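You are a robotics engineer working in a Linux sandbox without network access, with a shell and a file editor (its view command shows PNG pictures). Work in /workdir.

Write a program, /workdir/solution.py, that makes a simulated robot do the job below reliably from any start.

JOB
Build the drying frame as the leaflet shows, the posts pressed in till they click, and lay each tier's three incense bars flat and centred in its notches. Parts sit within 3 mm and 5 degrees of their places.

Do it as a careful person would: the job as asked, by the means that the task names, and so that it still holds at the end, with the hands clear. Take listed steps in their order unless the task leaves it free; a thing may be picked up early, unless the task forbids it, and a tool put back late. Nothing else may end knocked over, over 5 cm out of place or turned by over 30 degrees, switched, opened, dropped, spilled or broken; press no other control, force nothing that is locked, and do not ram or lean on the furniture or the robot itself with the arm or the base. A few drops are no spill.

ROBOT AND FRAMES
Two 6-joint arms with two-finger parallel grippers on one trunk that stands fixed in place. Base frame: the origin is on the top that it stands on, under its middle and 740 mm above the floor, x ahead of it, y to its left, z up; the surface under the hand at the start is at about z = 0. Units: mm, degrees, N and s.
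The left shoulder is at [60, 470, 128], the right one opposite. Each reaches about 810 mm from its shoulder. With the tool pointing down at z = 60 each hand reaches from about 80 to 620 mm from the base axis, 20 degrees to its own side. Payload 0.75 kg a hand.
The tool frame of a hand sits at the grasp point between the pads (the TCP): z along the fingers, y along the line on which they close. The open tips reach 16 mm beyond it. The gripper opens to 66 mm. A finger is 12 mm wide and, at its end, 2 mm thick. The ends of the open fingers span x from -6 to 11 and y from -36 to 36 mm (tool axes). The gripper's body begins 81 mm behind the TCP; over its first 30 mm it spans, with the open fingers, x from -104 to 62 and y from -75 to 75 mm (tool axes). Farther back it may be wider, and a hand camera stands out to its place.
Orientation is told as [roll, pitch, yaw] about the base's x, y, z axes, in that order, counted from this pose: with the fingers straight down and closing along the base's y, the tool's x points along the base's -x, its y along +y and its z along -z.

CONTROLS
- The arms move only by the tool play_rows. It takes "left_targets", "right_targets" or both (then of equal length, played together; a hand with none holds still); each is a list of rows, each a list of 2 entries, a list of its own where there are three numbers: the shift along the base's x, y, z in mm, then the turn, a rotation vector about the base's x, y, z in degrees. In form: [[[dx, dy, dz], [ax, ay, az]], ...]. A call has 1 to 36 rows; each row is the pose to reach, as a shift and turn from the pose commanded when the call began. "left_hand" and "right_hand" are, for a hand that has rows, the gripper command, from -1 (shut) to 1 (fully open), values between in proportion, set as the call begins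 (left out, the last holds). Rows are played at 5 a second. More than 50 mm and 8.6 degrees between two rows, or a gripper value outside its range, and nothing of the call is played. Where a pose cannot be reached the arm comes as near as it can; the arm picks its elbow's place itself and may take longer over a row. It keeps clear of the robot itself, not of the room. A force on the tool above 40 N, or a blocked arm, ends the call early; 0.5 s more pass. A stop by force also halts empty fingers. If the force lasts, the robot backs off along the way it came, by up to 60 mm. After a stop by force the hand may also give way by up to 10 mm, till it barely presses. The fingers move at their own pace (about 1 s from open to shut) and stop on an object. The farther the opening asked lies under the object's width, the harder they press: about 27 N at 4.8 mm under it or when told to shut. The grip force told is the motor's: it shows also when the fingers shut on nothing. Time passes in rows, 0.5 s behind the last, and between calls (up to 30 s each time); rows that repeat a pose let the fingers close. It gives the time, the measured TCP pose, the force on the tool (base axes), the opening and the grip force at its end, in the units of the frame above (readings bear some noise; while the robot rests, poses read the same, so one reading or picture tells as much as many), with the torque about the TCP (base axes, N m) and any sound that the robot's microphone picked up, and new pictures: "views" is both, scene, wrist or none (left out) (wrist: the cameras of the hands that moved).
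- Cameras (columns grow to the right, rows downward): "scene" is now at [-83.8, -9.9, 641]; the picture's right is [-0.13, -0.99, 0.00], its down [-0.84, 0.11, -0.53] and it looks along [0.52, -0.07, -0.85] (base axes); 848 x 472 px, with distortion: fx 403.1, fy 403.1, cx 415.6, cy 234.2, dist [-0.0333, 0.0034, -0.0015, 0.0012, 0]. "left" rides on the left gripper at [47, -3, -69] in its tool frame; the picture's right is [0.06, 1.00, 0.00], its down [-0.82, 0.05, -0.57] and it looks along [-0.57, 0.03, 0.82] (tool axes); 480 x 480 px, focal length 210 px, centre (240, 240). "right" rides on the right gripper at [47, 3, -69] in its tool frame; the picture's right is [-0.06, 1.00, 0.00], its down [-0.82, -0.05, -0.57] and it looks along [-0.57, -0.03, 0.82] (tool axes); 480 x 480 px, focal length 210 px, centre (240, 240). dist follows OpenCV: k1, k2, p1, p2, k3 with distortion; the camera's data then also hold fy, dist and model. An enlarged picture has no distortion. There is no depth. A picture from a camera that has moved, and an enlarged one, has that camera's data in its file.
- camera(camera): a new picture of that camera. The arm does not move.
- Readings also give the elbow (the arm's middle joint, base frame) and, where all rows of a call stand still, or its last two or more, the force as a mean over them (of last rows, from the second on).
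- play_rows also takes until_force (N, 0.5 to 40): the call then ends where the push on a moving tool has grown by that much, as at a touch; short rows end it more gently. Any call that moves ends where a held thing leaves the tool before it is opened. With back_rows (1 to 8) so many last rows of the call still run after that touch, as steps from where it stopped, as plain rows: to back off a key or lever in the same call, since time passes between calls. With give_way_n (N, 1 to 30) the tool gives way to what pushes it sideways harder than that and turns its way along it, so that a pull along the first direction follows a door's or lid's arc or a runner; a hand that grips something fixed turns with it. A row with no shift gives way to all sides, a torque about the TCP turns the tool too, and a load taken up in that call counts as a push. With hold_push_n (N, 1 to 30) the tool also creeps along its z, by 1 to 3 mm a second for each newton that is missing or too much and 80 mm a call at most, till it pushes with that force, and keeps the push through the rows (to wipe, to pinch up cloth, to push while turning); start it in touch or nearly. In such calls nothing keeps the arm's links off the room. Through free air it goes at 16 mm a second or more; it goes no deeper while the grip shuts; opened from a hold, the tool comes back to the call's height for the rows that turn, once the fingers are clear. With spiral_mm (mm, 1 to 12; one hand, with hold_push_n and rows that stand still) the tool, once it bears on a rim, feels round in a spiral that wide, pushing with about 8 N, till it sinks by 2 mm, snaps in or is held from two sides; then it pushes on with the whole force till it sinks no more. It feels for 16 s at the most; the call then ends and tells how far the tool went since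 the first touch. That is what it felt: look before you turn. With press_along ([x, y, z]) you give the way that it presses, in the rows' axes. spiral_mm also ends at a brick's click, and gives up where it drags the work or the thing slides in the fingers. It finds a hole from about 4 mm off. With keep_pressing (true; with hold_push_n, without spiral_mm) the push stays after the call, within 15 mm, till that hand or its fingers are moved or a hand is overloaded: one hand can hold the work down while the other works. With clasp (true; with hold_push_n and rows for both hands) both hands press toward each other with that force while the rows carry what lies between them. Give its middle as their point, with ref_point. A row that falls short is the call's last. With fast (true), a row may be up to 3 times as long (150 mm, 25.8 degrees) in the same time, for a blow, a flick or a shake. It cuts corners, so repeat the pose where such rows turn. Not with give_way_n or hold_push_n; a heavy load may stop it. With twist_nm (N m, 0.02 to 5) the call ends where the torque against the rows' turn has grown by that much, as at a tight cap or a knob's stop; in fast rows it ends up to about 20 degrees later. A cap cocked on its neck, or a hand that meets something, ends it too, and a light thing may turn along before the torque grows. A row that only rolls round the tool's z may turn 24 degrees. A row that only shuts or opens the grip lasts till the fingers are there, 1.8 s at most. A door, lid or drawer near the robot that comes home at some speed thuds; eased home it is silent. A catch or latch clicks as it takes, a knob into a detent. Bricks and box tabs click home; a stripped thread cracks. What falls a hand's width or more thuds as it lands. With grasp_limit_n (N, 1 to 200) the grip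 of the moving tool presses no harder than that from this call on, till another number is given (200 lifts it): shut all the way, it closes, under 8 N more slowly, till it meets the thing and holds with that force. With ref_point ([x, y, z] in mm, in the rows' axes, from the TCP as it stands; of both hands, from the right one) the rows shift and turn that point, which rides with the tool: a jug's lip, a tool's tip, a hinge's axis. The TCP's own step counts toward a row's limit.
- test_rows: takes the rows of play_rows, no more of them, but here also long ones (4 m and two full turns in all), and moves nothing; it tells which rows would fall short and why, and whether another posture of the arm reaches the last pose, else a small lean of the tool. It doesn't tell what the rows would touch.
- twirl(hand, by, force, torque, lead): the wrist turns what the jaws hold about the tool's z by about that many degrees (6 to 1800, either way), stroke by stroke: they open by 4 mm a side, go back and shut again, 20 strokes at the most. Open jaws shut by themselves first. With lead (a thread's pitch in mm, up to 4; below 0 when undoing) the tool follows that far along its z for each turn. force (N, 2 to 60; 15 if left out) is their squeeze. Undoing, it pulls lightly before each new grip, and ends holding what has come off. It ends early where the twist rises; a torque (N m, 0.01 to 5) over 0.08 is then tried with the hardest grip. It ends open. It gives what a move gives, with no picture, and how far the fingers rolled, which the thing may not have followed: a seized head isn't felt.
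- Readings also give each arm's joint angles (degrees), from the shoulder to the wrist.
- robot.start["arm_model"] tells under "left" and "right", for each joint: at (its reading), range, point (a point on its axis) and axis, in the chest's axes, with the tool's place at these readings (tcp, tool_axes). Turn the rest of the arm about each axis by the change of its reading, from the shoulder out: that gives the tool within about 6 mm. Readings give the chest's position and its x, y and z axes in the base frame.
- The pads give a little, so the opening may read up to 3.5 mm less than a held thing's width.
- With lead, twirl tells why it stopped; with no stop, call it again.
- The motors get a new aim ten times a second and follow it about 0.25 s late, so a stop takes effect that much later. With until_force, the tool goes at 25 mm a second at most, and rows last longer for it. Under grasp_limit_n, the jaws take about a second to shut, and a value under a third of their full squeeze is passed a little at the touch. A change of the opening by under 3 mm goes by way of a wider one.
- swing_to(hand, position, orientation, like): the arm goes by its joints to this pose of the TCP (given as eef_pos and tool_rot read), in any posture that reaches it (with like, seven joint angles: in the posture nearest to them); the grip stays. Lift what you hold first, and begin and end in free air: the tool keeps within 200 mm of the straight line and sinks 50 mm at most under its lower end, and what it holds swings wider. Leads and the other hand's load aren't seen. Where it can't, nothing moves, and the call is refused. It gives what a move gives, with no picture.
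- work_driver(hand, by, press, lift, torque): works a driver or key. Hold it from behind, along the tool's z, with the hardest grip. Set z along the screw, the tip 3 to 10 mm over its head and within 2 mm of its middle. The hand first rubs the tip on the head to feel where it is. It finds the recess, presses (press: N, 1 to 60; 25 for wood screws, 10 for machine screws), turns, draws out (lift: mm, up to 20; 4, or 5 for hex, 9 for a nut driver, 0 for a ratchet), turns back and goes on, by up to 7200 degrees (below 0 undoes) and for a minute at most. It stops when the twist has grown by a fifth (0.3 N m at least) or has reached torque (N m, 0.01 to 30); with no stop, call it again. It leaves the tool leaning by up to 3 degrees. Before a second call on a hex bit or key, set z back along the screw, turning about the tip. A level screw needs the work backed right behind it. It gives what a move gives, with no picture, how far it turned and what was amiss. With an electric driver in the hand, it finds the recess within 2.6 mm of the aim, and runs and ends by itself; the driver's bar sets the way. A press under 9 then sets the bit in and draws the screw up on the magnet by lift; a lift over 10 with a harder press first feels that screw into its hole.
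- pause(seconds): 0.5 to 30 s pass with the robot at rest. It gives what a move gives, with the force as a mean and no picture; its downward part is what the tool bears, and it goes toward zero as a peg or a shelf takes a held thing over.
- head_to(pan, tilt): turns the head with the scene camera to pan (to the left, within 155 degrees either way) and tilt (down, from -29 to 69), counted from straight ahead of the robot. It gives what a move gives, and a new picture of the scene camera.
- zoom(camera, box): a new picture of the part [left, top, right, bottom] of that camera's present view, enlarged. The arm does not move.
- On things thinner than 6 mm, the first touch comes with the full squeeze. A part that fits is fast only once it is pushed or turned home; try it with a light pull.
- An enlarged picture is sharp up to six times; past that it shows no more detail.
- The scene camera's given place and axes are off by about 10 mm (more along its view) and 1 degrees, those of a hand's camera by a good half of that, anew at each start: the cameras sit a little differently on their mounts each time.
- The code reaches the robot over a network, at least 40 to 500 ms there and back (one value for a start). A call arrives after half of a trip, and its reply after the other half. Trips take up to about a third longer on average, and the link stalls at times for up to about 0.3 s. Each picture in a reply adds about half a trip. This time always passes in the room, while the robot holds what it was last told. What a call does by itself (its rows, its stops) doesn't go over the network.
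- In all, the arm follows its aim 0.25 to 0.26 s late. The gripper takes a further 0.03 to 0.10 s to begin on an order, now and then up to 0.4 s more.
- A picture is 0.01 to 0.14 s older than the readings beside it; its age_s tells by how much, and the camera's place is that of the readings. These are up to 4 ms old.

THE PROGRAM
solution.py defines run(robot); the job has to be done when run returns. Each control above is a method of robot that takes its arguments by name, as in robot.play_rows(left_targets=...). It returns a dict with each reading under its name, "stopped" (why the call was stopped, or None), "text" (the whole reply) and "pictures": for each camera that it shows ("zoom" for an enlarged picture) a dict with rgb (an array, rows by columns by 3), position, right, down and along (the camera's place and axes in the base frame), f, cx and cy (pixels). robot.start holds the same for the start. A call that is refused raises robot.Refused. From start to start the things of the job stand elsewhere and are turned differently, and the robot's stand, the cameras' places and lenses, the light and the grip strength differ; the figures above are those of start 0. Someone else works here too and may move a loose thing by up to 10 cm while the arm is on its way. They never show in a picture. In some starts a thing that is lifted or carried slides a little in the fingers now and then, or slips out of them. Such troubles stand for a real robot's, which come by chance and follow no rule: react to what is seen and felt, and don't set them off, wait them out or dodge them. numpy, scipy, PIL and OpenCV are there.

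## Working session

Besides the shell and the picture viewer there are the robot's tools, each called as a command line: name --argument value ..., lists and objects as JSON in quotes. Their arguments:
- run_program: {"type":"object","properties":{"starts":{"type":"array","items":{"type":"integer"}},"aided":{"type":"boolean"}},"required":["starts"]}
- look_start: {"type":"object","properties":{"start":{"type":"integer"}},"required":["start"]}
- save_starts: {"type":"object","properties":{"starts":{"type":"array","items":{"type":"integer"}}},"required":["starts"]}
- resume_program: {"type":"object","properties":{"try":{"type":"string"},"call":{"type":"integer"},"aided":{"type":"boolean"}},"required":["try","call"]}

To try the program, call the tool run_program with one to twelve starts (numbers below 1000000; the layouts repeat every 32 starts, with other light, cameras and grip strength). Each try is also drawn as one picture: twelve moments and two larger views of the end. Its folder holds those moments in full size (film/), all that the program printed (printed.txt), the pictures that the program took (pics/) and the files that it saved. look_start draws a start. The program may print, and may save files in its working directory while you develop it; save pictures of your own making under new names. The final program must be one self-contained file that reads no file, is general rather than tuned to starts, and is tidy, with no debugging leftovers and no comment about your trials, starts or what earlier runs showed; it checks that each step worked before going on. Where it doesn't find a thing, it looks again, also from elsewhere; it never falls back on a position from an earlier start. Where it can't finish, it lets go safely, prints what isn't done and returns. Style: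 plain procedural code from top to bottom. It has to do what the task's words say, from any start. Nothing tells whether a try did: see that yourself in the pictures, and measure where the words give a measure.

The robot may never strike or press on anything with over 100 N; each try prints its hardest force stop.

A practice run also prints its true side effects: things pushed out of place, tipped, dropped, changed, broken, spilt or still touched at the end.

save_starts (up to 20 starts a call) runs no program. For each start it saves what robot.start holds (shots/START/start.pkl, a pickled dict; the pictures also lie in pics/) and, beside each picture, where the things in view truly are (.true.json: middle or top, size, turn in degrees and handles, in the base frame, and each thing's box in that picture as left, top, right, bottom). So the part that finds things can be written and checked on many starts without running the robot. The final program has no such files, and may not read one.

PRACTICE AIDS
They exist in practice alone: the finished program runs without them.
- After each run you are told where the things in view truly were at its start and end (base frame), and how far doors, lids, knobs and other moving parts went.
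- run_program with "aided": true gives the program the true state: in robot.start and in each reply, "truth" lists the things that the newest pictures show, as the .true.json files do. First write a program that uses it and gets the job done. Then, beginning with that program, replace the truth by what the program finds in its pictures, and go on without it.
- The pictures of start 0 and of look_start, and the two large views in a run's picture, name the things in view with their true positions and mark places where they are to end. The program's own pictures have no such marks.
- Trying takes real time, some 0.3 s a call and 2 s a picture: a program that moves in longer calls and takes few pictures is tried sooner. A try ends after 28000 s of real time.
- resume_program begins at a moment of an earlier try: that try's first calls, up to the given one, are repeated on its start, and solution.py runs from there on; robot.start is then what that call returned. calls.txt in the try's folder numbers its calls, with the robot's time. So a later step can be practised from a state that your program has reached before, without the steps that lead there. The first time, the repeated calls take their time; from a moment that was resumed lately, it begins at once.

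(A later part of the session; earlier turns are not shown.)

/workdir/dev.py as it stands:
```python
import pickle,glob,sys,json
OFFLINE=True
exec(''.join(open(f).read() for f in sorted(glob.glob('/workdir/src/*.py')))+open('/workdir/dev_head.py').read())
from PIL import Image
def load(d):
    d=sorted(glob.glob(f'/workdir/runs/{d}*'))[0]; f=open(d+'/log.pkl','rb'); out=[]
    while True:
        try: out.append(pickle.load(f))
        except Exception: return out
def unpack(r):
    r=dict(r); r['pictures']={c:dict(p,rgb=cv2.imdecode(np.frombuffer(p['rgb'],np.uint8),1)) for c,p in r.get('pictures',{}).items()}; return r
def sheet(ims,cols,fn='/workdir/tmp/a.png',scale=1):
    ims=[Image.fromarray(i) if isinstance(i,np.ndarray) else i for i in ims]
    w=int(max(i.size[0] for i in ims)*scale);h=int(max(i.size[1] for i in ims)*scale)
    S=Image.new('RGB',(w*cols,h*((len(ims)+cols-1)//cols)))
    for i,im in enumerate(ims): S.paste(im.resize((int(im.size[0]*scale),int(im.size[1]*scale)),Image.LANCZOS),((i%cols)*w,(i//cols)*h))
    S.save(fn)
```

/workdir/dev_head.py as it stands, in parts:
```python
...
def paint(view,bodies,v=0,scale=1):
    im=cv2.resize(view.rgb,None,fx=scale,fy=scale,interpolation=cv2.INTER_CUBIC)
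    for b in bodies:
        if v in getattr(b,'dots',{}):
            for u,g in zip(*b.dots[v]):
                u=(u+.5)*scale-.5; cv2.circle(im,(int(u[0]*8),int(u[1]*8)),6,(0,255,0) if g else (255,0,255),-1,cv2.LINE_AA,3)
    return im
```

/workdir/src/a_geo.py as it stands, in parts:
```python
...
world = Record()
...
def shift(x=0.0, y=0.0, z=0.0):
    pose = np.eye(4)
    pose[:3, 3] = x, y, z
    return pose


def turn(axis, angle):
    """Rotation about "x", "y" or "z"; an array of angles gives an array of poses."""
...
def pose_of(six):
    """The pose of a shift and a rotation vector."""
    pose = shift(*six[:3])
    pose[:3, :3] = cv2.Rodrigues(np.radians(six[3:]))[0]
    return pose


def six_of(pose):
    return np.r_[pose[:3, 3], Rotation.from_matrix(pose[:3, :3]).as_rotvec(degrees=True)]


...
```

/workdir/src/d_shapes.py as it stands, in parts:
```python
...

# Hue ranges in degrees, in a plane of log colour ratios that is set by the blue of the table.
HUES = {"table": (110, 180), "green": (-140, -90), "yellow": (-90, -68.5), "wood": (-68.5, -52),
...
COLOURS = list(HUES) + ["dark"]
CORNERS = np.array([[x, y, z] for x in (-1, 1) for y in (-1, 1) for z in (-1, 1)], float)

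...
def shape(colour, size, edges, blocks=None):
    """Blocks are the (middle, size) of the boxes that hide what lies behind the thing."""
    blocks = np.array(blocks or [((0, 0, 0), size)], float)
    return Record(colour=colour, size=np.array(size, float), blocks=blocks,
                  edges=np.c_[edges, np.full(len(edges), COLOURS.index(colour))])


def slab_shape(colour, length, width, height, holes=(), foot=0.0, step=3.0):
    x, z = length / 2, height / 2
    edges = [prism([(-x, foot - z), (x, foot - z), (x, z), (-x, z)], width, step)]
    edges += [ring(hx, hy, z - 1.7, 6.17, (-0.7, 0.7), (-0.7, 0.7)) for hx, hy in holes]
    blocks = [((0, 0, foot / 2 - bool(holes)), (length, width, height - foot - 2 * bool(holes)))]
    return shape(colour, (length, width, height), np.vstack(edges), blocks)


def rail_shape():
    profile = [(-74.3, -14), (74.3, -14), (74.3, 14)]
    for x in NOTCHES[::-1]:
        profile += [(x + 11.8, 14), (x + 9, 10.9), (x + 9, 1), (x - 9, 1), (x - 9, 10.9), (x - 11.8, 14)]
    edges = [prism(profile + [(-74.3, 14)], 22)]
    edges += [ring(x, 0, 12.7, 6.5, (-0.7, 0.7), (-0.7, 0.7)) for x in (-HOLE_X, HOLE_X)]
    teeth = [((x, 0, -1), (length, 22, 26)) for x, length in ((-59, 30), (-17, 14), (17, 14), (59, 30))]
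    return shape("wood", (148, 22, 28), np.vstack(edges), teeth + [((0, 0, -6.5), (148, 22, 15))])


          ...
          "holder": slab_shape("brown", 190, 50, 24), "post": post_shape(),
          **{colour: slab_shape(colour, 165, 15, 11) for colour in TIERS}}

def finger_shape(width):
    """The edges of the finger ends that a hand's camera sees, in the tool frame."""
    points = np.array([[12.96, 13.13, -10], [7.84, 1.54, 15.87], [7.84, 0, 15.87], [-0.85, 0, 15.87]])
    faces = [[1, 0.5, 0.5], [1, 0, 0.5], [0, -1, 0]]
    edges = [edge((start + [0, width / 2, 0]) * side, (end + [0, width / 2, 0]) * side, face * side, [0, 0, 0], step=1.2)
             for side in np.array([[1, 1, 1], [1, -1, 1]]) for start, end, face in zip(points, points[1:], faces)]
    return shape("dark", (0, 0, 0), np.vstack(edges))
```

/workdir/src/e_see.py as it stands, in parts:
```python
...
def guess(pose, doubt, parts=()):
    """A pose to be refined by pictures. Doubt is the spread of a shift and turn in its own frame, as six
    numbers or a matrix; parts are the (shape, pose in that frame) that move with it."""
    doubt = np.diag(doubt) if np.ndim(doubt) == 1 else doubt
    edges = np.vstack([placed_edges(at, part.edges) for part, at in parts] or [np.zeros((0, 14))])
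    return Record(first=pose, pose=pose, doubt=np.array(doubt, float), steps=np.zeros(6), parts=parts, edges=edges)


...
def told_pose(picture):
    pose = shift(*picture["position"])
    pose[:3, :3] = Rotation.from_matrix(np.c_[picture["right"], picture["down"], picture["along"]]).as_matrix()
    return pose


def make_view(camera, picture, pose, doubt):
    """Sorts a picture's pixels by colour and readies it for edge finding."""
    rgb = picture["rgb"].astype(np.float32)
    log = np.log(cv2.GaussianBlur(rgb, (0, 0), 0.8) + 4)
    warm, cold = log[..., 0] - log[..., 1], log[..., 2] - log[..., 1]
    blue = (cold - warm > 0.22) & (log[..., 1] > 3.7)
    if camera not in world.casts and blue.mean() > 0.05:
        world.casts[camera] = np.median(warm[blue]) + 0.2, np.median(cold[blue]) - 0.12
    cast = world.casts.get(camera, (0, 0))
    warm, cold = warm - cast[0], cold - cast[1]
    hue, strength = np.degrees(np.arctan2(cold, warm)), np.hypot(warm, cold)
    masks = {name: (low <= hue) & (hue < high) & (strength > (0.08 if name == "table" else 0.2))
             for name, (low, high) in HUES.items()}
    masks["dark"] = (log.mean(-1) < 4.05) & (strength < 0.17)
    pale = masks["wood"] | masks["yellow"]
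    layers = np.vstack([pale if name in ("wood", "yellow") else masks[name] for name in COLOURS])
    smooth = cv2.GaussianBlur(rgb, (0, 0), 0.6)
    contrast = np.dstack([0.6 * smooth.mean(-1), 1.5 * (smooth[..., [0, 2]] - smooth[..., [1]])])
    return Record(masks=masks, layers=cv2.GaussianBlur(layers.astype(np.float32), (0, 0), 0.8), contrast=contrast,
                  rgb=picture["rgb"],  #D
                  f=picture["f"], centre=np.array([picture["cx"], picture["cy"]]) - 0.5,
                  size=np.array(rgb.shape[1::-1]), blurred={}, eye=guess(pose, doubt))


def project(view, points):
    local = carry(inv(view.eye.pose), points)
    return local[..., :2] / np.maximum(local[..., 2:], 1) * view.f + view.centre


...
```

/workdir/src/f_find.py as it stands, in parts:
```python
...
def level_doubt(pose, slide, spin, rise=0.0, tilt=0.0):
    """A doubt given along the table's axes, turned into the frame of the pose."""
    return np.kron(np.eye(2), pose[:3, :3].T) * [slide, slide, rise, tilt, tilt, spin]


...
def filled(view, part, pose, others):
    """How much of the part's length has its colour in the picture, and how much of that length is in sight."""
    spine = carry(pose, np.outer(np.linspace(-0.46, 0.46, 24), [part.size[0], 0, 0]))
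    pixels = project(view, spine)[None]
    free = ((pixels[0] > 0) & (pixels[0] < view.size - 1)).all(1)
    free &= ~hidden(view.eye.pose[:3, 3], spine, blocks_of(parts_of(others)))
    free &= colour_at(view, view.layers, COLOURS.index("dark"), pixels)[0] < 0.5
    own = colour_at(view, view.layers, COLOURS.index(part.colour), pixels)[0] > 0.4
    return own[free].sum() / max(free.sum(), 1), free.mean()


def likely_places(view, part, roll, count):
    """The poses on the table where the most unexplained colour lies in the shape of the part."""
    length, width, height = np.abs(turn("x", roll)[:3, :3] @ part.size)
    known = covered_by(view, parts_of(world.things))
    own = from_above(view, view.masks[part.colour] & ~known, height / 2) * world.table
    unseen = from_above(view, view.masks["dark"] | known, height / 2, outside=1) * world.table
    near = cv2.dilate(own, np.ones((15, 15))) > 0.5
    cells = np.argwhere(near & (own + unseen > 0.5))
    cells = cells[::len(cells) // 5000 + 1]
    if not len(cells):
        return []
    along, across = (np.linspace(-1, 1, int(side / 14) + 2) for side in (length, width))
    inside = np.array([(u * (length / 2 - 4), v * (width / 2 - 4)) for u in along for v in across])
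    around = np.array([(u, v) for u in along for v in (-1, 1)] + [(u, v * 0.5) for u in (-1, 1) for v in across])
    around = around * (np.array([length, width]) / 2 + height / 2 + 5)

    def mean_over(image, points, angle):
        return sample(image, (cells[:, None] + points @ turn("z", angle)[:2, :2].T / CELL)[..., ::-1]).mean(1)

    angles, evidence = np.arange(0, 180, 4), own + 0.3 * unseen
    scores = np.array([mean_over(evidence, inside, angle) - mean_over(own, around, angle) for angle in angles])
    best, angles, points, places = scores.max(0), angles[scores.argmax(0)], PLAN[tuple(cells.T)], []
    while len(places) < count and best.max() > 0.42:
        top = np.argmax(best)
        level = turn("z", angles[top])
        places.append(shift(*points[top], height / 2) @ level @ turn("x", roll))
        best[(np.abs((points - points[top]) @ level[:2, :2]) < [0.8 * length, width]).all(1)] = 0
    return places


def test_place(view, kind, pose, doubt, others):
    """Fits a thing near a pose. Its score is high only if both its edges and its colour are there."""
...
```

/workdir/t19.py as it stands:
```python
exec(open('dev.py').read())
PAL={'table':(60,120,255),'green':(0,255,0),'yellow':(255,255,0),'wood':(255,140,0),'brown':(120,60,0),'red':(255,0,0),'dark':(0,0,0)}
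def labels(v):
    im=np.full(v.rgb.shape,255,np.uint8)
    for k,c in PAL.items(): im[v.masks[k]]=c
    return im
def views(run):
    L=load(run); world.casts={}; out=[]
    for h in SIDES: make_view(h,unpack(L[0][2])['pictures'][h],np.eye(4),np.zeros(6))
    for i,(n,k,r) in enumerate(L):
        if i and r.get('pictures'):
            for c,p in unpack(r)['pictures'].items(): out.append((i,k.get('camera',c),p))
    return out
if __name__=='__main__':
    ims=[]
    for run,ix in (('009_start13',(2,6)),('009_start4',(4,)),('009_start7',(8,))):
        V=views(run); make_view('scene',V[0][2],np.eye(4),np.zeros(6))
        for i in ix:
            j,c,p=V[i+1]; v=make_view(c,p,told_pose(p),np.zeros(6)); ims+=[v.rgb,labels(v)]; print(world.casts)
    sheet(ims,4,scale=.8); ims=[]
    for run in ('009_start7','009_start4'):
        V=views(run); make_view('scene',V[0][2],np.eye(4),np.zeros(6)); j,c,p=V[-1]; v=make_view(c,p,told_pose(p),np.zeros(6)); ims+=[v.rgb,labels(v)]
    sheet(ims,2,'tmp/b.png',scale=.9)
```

View /workdir/tmp/a.png

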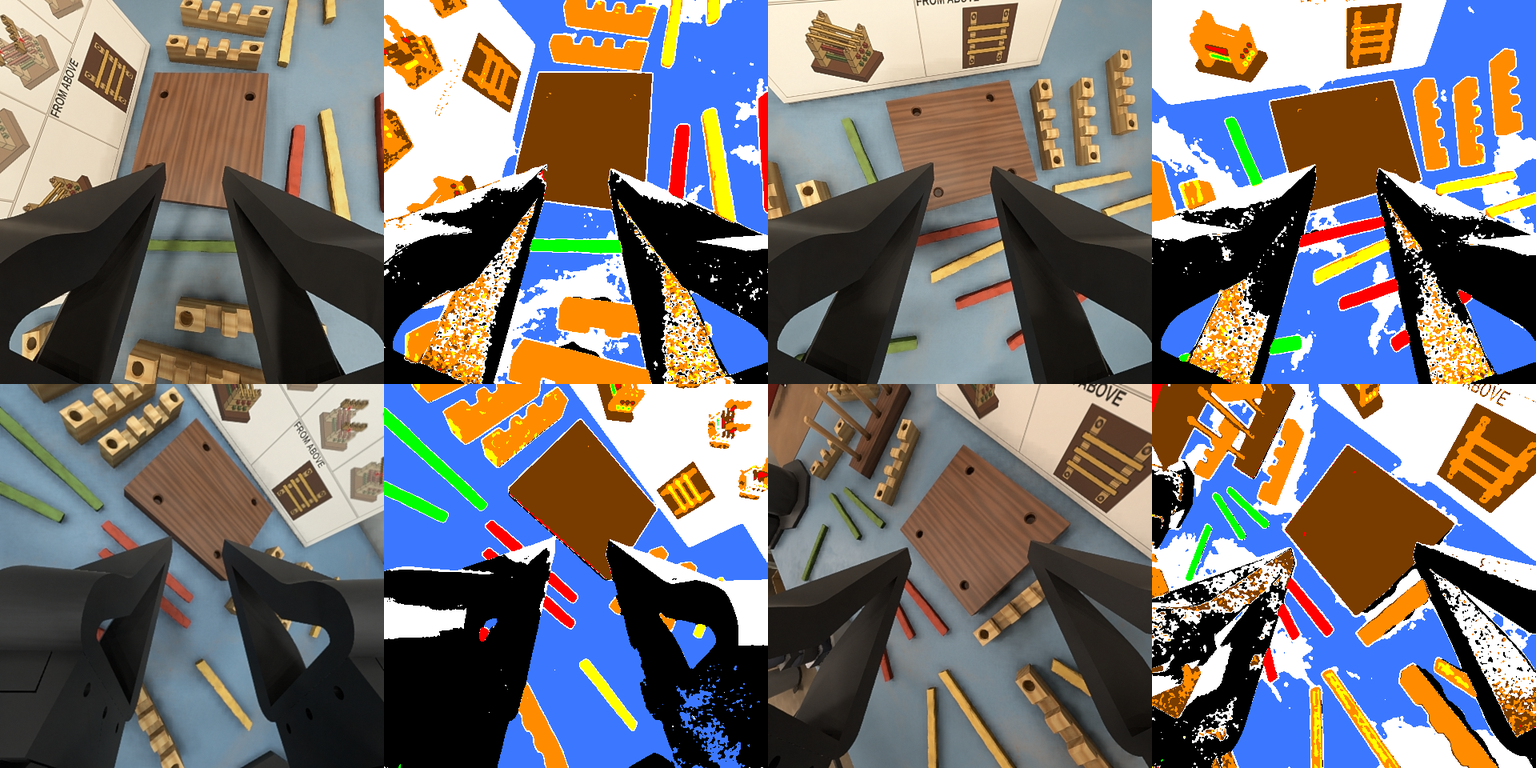

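View /workdir/tmp/b.png

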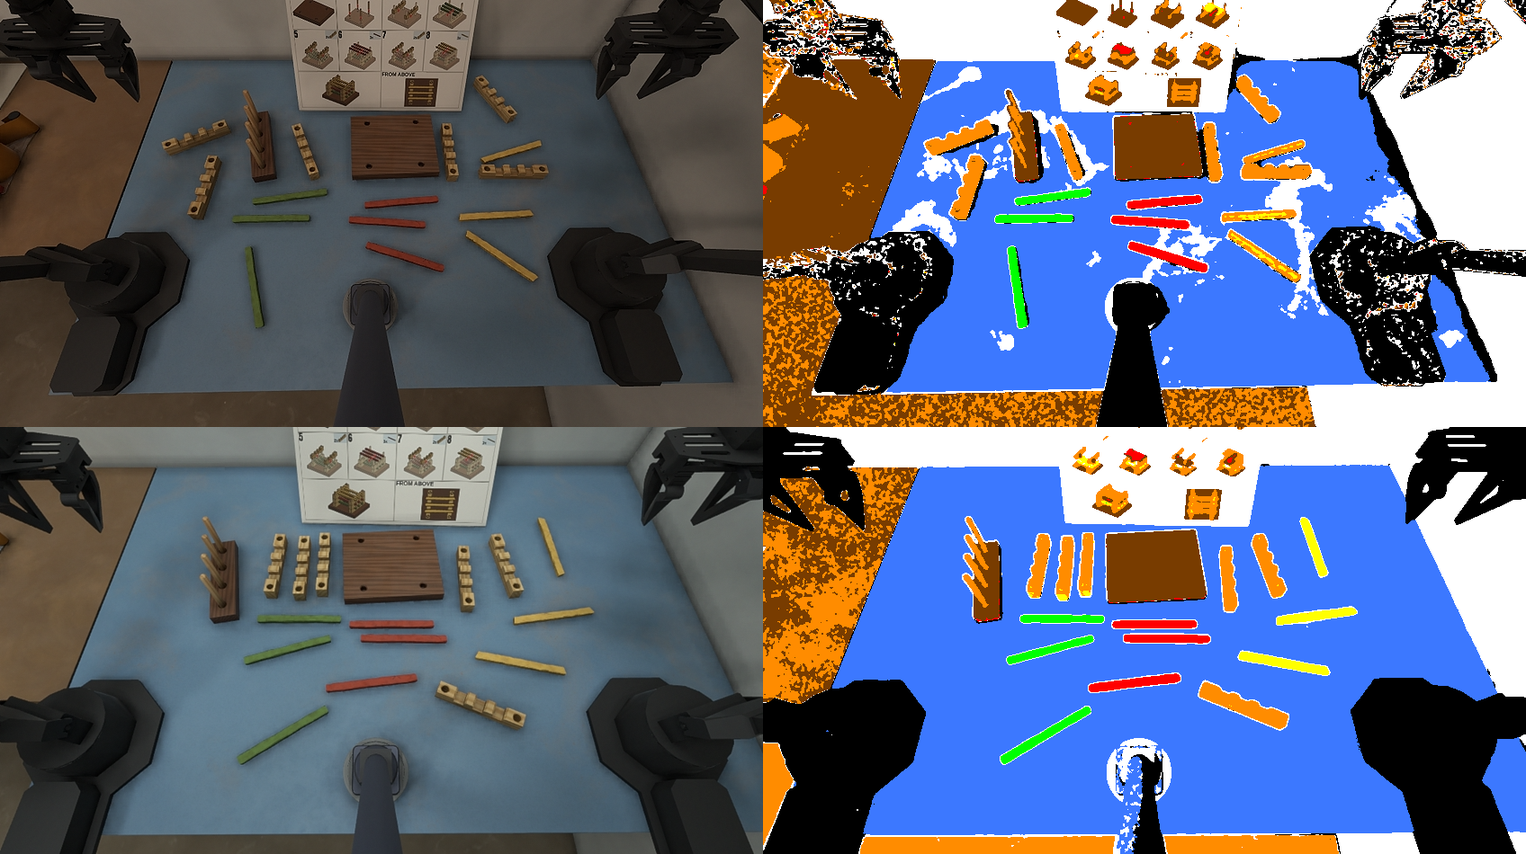

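```bash
cd /workdir; python3 - <<'E'
s=open('src/e_see.py').read()
a=s.index("def make_view"); b=s.index("def project")
s=s[:a]+'''def make_view(camera, picture, pose, doubt):
    """Sorts a picture's pixels by colour and readies it for edge finding. The table in a camera's first
    picture sets its colour balance and brightness."""
    rgb = picture["rgb"].astype(np.float32)
    soft = cv2.GaussianBlur(rgb, (0, 0), 0.8) + 4
    warm, cold, light = np.log(soft[..., 0] / soft[..., 1]), np.log(soft[..., 2] / soft[..., 1]), soft.mean(-1)
    if camera not in world.balance:
        lit = light > 0.55 * np.percentile(light, 80)
        blue = lit & (cold - warm > np.percentile((cold - warm)[lit], 92) - 0.15)
        world.balance[camera] = np.median(warm[blue]) + 0.2, np.median(cold[blue]) - 0.12, np.median(light[blue])
    warm_cast, cold_cast, table_light = world.balance[camera]
    warm, cold = warm - warm_cast, cold - cold_cast
    hue, strength = np.degrees(np.arctan2(cold, warm)), np.hypot(warm, cold) - 3 / light
    masks = {name: (low <= hue) & (hue < high) & (strength > least) for name, (low, high, least) in HUES.items()}
    masks["grey"] = (light < 0.75 * table_light) & ~np.any(list(masks.values()), 0)
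    masks["robot"] = cv2.morphologyEx(masks["grey"].astype(np.uint8), cv2.MORPH_OPEN, np.ones((7, 7))) > 0
    layers = cv2.GaussianBlur(np.vstack([masks[name] for name in COLOURS]).astype(np.float32), (0, 0), 0.8)
    smooth = cv2.GaussianBlur(rgb, (0, 0), 0.6) * np.float32(120 / table_light)
    contrast = np.dstack([0.6 * smooth.mean(-1), 1.5 * (smooth[..., [0, 2]] - smooth[..., [1]])])
    return Record(masks=masks, layers=layers, blurred={}, contrast=contrast, eye=guess(pose, doubt),
                  rgb=picture["rgb"],  #D
                  f=picture["f"], centre=np.array([picture["cx"], picture["cy"]]) - 0.5, size=np.array(rgb.shape[1::-1]))


'''+s[b:]
s=s.replace('COLOURS.index("dark")','COLOURS.index("robot")')
open('src/e_see.py','w').write(s)
s=open('src/d_shapes.py').read()
a=s.index("# Hue ranges"); b=s.index("CORNERS =")
s=s[:a]+'''# Hue range and least strength, in a plane of log colour ratios that is set by the blue of the table.
HUES = {"table": (110, 180, 0.06), "green": (-140, -90, 0.17), "pale": (-90, -52, 0.2), "brown": (-52, -29, 0.17),
        "red": (-29, 5, 0.2)}
COLOURS = [*HUES, "grey", "robot"]
'''+s[b:]
s=s.replace('shape("wood"','shape("pale"').replace('shape("dark"','shape("grey"').replace('slab_shape(colour, 165, 15, 11) for colour','slab_shape(colour if colour in HUES else "pale", 165, 15, 11) for colour')
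open('src/d_shapes.py','w').write(s)
s=open('src/f_find.py').read().replace('COLOURS.index("dark")','COLOURS.index("robot")').replace('masks["dark"]','masks["robot"]')
open('src/f_find.py','w').write(s)
s=open('src/z_run.py').read().replace('world.casts','world.balance')
open('src/z_run.py','w').write(s)
E
sed -i "s/world.casts/world.balance/g; s/'yellow':(255,255,0),'wood':(255,140,0)/'pale':(255,200,0)/; s/'dark':(0,0,0)/'grey':(90,90,90),'robot':(0,0,0)/" t19.py t15.py t17.py; python3 t19.py; grep 'place yellow' runs/009_start4/dbg.txt
cat > t20.py <<'E'
exec(open('t19.py').read().split("if __name__")[0])
for s in range(20):
    st=pickle.load(open(f'shots/{s}/start.pkl','rb')); world.balance={}; o=[]
    for c,p in st['pictures'].items():
        v=make_view(c,p,np.eye(4),np.zeros(6)); o.append(np.r_[world.balance[c],v.masks['table'].mean()])
    print(s,np.ravel(o))
E
python3 t20.py
```

```text
{'left': (np.float32(0.09042316), np.float32(-0.08124904), np.float32(149.73903)), 'right': (np.float32(0.07887722), np.float32(-0.060353205), np.float32(167.25493)), 'scene': (np.float32(0.056402043), np.float32(-0.06853641), np.float32(153.01285))}
{'left': (np.float32(0.09042316), np.float32(-0.08124904), np.float32(149.73903)), 'right': (np.float32(0.07887722), np.float32(-0.060353205), np.float32(167.25493)), 'scene': (np.float32(0.056402043), np.float32(-0.06853641), np.float32(153.01285))}
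{'left': (np.float32(0.006464511), np.float32(-0.0033923686), np.float32(136.59459)), 'right': (np.float32(-0.029007167), np.float32(0.106630705), np.float32(124.815796)), 'scene': (np.float32(-0.036273688), np.float32(0.0072014257), np.float32(115.690636))}
{'left': (np.float32(0.08636245), np.float32(-0.05546835), np.float32(115.23588)), 'right': (np.float32(0.101359636), np.float32(-0.06759439), np.float32(111.07635)), 'scene': (np.float32(0.08450945), np.float32(-0.047983855), np.float32(82.34115))}
[4 8.8] place yellow [ 161.34 -270.16    7.  ] 80.92 [0.6] 0.60 1.00
[4 8.8] place yellow [ 261.73 -354.08    7.92] 100.90 [0.55] 0.55 1.00
[4 8.8] place yellow [ 433.36 -384.48   -0.2 ] 3.57 [0.6] 0.55 1.00
[52 163.6] place yellow [ 469.87 -394.13    2.2 ] 1.82 [0.68] 0.68 1.00
[52 163.6] place yellow [ 190.21 -273.81    3.75] 76.87 [0.48] 0.48 1.00
[52 163.6] place yellow [ 293.54 -359.96    6.75] 100.31 [0.55] 0.55 1.00
0 [  0.02  -0.   137.01   0.41   0.02   0.02 120.08   0.34   0.01   0.01 163.24   0.39]
1 [  0.03   0.01 132.     0.32   0.01  -0.02 119.3    0.36   0.02   0.01 139.67   0.39]
2 [  0.07  -0.04 123.82   0.39   0.03  -0.01 137.01   0.37   0.    -0.   142.71   0.36]
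3 [  0.02   0.03 128.64   0.4    0.02   0.02 130.96   0.34   0.01   0.05 149.4    0.38]
4 [ -0.04   0.01 111.86   0.48  -0.03   0.11 124.82   0.35   0.01  -0.   136.59   0.37]
5 [  0.    -0.01 113.26   0.36   0.02   0.   100.16   0.39   0.    -0.   126.76   0.36]
6 [  0.03  -0.01 141.56   0.34  -0.04   0.02 146.29   0.37  -0.02   0.01 170.86   0.38]
7 [  0.09  -0.05  82.52   0.39   0.1   -0.07 111.08   0.32   0.09  -0.06 115.24   0.32]
8 [ -0.    -0.01 109.72   0.28   0.03   0.01 129.54   0.33  -0.01   0.02 120.86   0.33]
9 [ -0.02   0.06 103.36   0.3    0.05   0.01 117.56   0.36   0.     0.04 122.64   0.38]
10 [  0.02   0.   128.91   0.36  -0.02   0.04 134.23   0.37   0.02  -0.01 130.38   0.38]
11 [ -0.02  -0.   128.67   0.35  -0.01  -0.01 107.36   0.36  -0.01  -0.   148.18   0.35]
12 [  0.06  -0.06 130.23   0.37   0.01  -0.01 112.74   0.31  -0.01  -0.01 133.77   0.35]
13 [  0.06  -0.07 156.02   0.3    0.08  -0.06 167.26   0.45   0.09  -0.08 149.74   0.43]
14 [  0.    -0.05 117.64   0.28   0.04  -0.08 102.53   0.34   0.02  -0.05 131.06   0.39]
15 [  0.08  -0.05  98.93   0.29   0.03  -0.02 117.97   0.22   0.08  -0.03 126.17   0.35]
16 [  0.    -0.01 118.07   0.44  -0.04   0.04 109.68   0.26  -0.03   0.01 124.23   0.27]
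17 [  0.01  -0.02 126.86   0.29   0.04  -0.   121.93   0.3    0.04  -0.02 129.52   0.36]
18 [ -0.01  -0.02 121.47   0.27   0.01  -0.04 115.95   0.41  -0.02   0.   130.76   0.39]
19 [  0.01   0.   110.08   0.37   0.    -0.02 105.64   0.19   0.03  -0.01 106.71   0.24]
```

View /workdir/tmp/a.png

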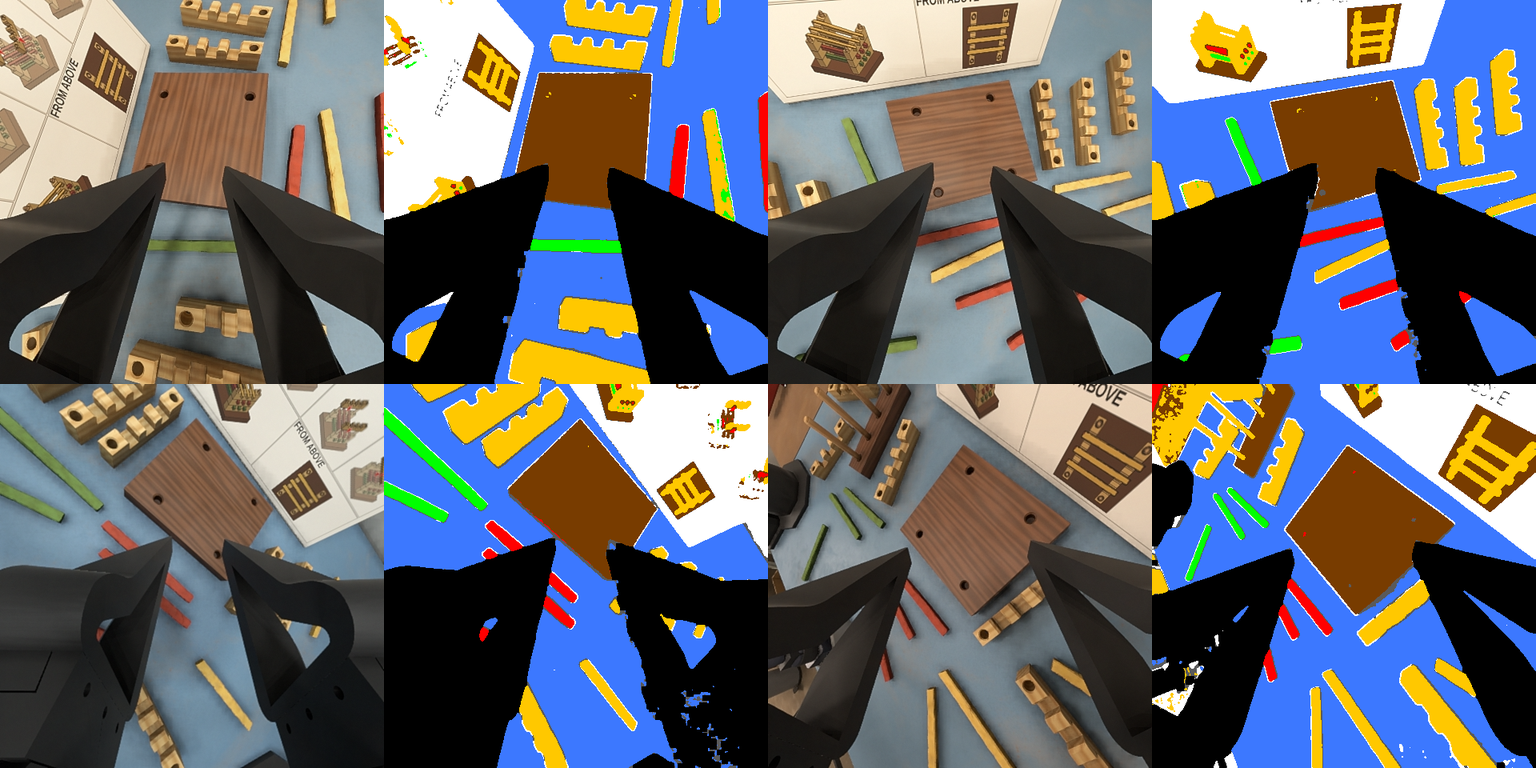

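```bash
cd /workdir; sed -i 's/"green": (-140, -90, 0.17), "pale": (-90, -52, 0.2)/"green": (-145, -97, 0.17), "pale": (-97, -52, 0.2)/' src/d_shapes.py
cat > t21.py <<'E'
exec(open('t19.py').read().split("if __name__")[0])
V=views('009_start4'); make_view('scene',V[0][2],np.eye(4),np.zeros(6)); j,c,p=V[-1]
v=make_view(c,p,told_pose(p)@pose_of([-0.67,-14.11,10.92,1.41,0.27,0.63]),np.zeros(6)); B=[]
for k,x,y,a in (('yellow',192,-272,78),('yellow',294,-359,98),('yellow',470,-392,3),('red',156,4,98),('red',244,-58,89),('green',66,152,121)):
    T=shift(x,y,5.5)@turn('z',a); b=test_place(v,k,T,level_doubt(T,5,3,8,.5),[]); print(k,six_of(b.pose),b.match); B.append(b)
im=paint(v,B,scale=4); hue=None
sheet([im[500:1200,1400:2700]],1)
for run in ('009_start13','009_start7','009_start4','009_start19'):
  V=views(run)
  for j,c,p in V[:16:7]:
    v=make_view(c,p,told_pose(p),np.zeros(6)); s=cv2.GaussianBlur(v.rgb.astype(np.float32),(0,0),.8)+4; w=np.log(s[...,0]/s[...,1])-world.balance[c][0]; cc=np.log(s[...,2]/s[...,1])-world.balance[c][1]
    h=np.degrees(np.arctan2(cc,w))[np.hypot(cc,w)>.3]; print(run,c,np.histogram(h,np.arange(-140,15,5))[0]//100)
E
python3 t21.py
```

```text
yellow [ 193.1  -274.03    4.45   -0.     -0.02   80.04] [0.61]
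yellow [ 294.28 -360.69    5.78    0.     -0.02  100.22] [0.56]
yellow [ 468.69 -393.38    3.39    0.      0.      2.04] [0.61]
red [157.93   4.47   1.41  -0.01  -0.03  98.2 ] [0.73]
red [247.05 -57.94   2.07  -0.01  -0.02  90.27] [0.77]
green [ 66.66 153.11   1.23  -0.02   0.01 121.19] [0.55]
009_start13 scene [  0   0   0   1   1   5   2   0   0   0   0   4   8   6  36  19 106 149  10  51   9   1   1   1  14   7   8   0   0   0]
009_start13 left [  0   0   0   0   1   6   8   0   0   0   0  10  18  31  85  21   4   3  26 144   9   0   0   9  14   3   1   0   0   0]
009_start13 right [ 0  0  0  1  1  4  0  0  1  3  2  2  7 25 76 35 28  7 13 58 15  0  0  0  3  1  0  0  0  0]
009_start7 scene [  0   0   1   1   1   4  13   0   0   0   0   0   1  20  36  39  35 229  22  69  10   1   0   3  13   3   2   1   0   0]
009_start7 left [  0   0   1   1   2   5  30   0   0   0   0   0   0   7  41  41   7   5  34 192  15   0   0   5  31   5   2   1   1   0]
009_start7 right [  0   0   0   0   1   4   9   0   0   0   0   0   7  24  64  25   4   3  23 150  11   0   0   4  20   3   2   1   0   0]
009_start4 scene [  0   0   1   1   2   6  13   0   0   0   0   0   0  23  16  58  16 234  18  73  29   2   0   0  17   5   3   1   1   0]
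009_start4 left [  0   1   1   2   3  17  20   0   0   0   0   0   0   7  41  32   4   3   5 158  29   1   0   1  30   9   3   2   1   0]
009_start4 right [  0   0   1   1   2   9  21   0   0   0   0   0   0  24  54  51   5   2   3 132  24   4   2   1  27   6   2   1   0   0]
009_start19 scene [  0   0   1   1   2   5   6   0   0   0   0   0   0  18  28  41  20 235   9  62  24   1   1   0  14   5   2   2   0   0]
009_start19 left [  0   0   0   0   0   0   0   0   0   0   0   0   2  17  59  30   3   3   8 164  28   0   0   1  17   4   2   1   0   0]
009_start19 right [  0   0   0   1   1   3  12   0   0   0   0   0   0   3  55  74   7   2   2  82 125   0   0   0   9   2   1   1   0   0]
```

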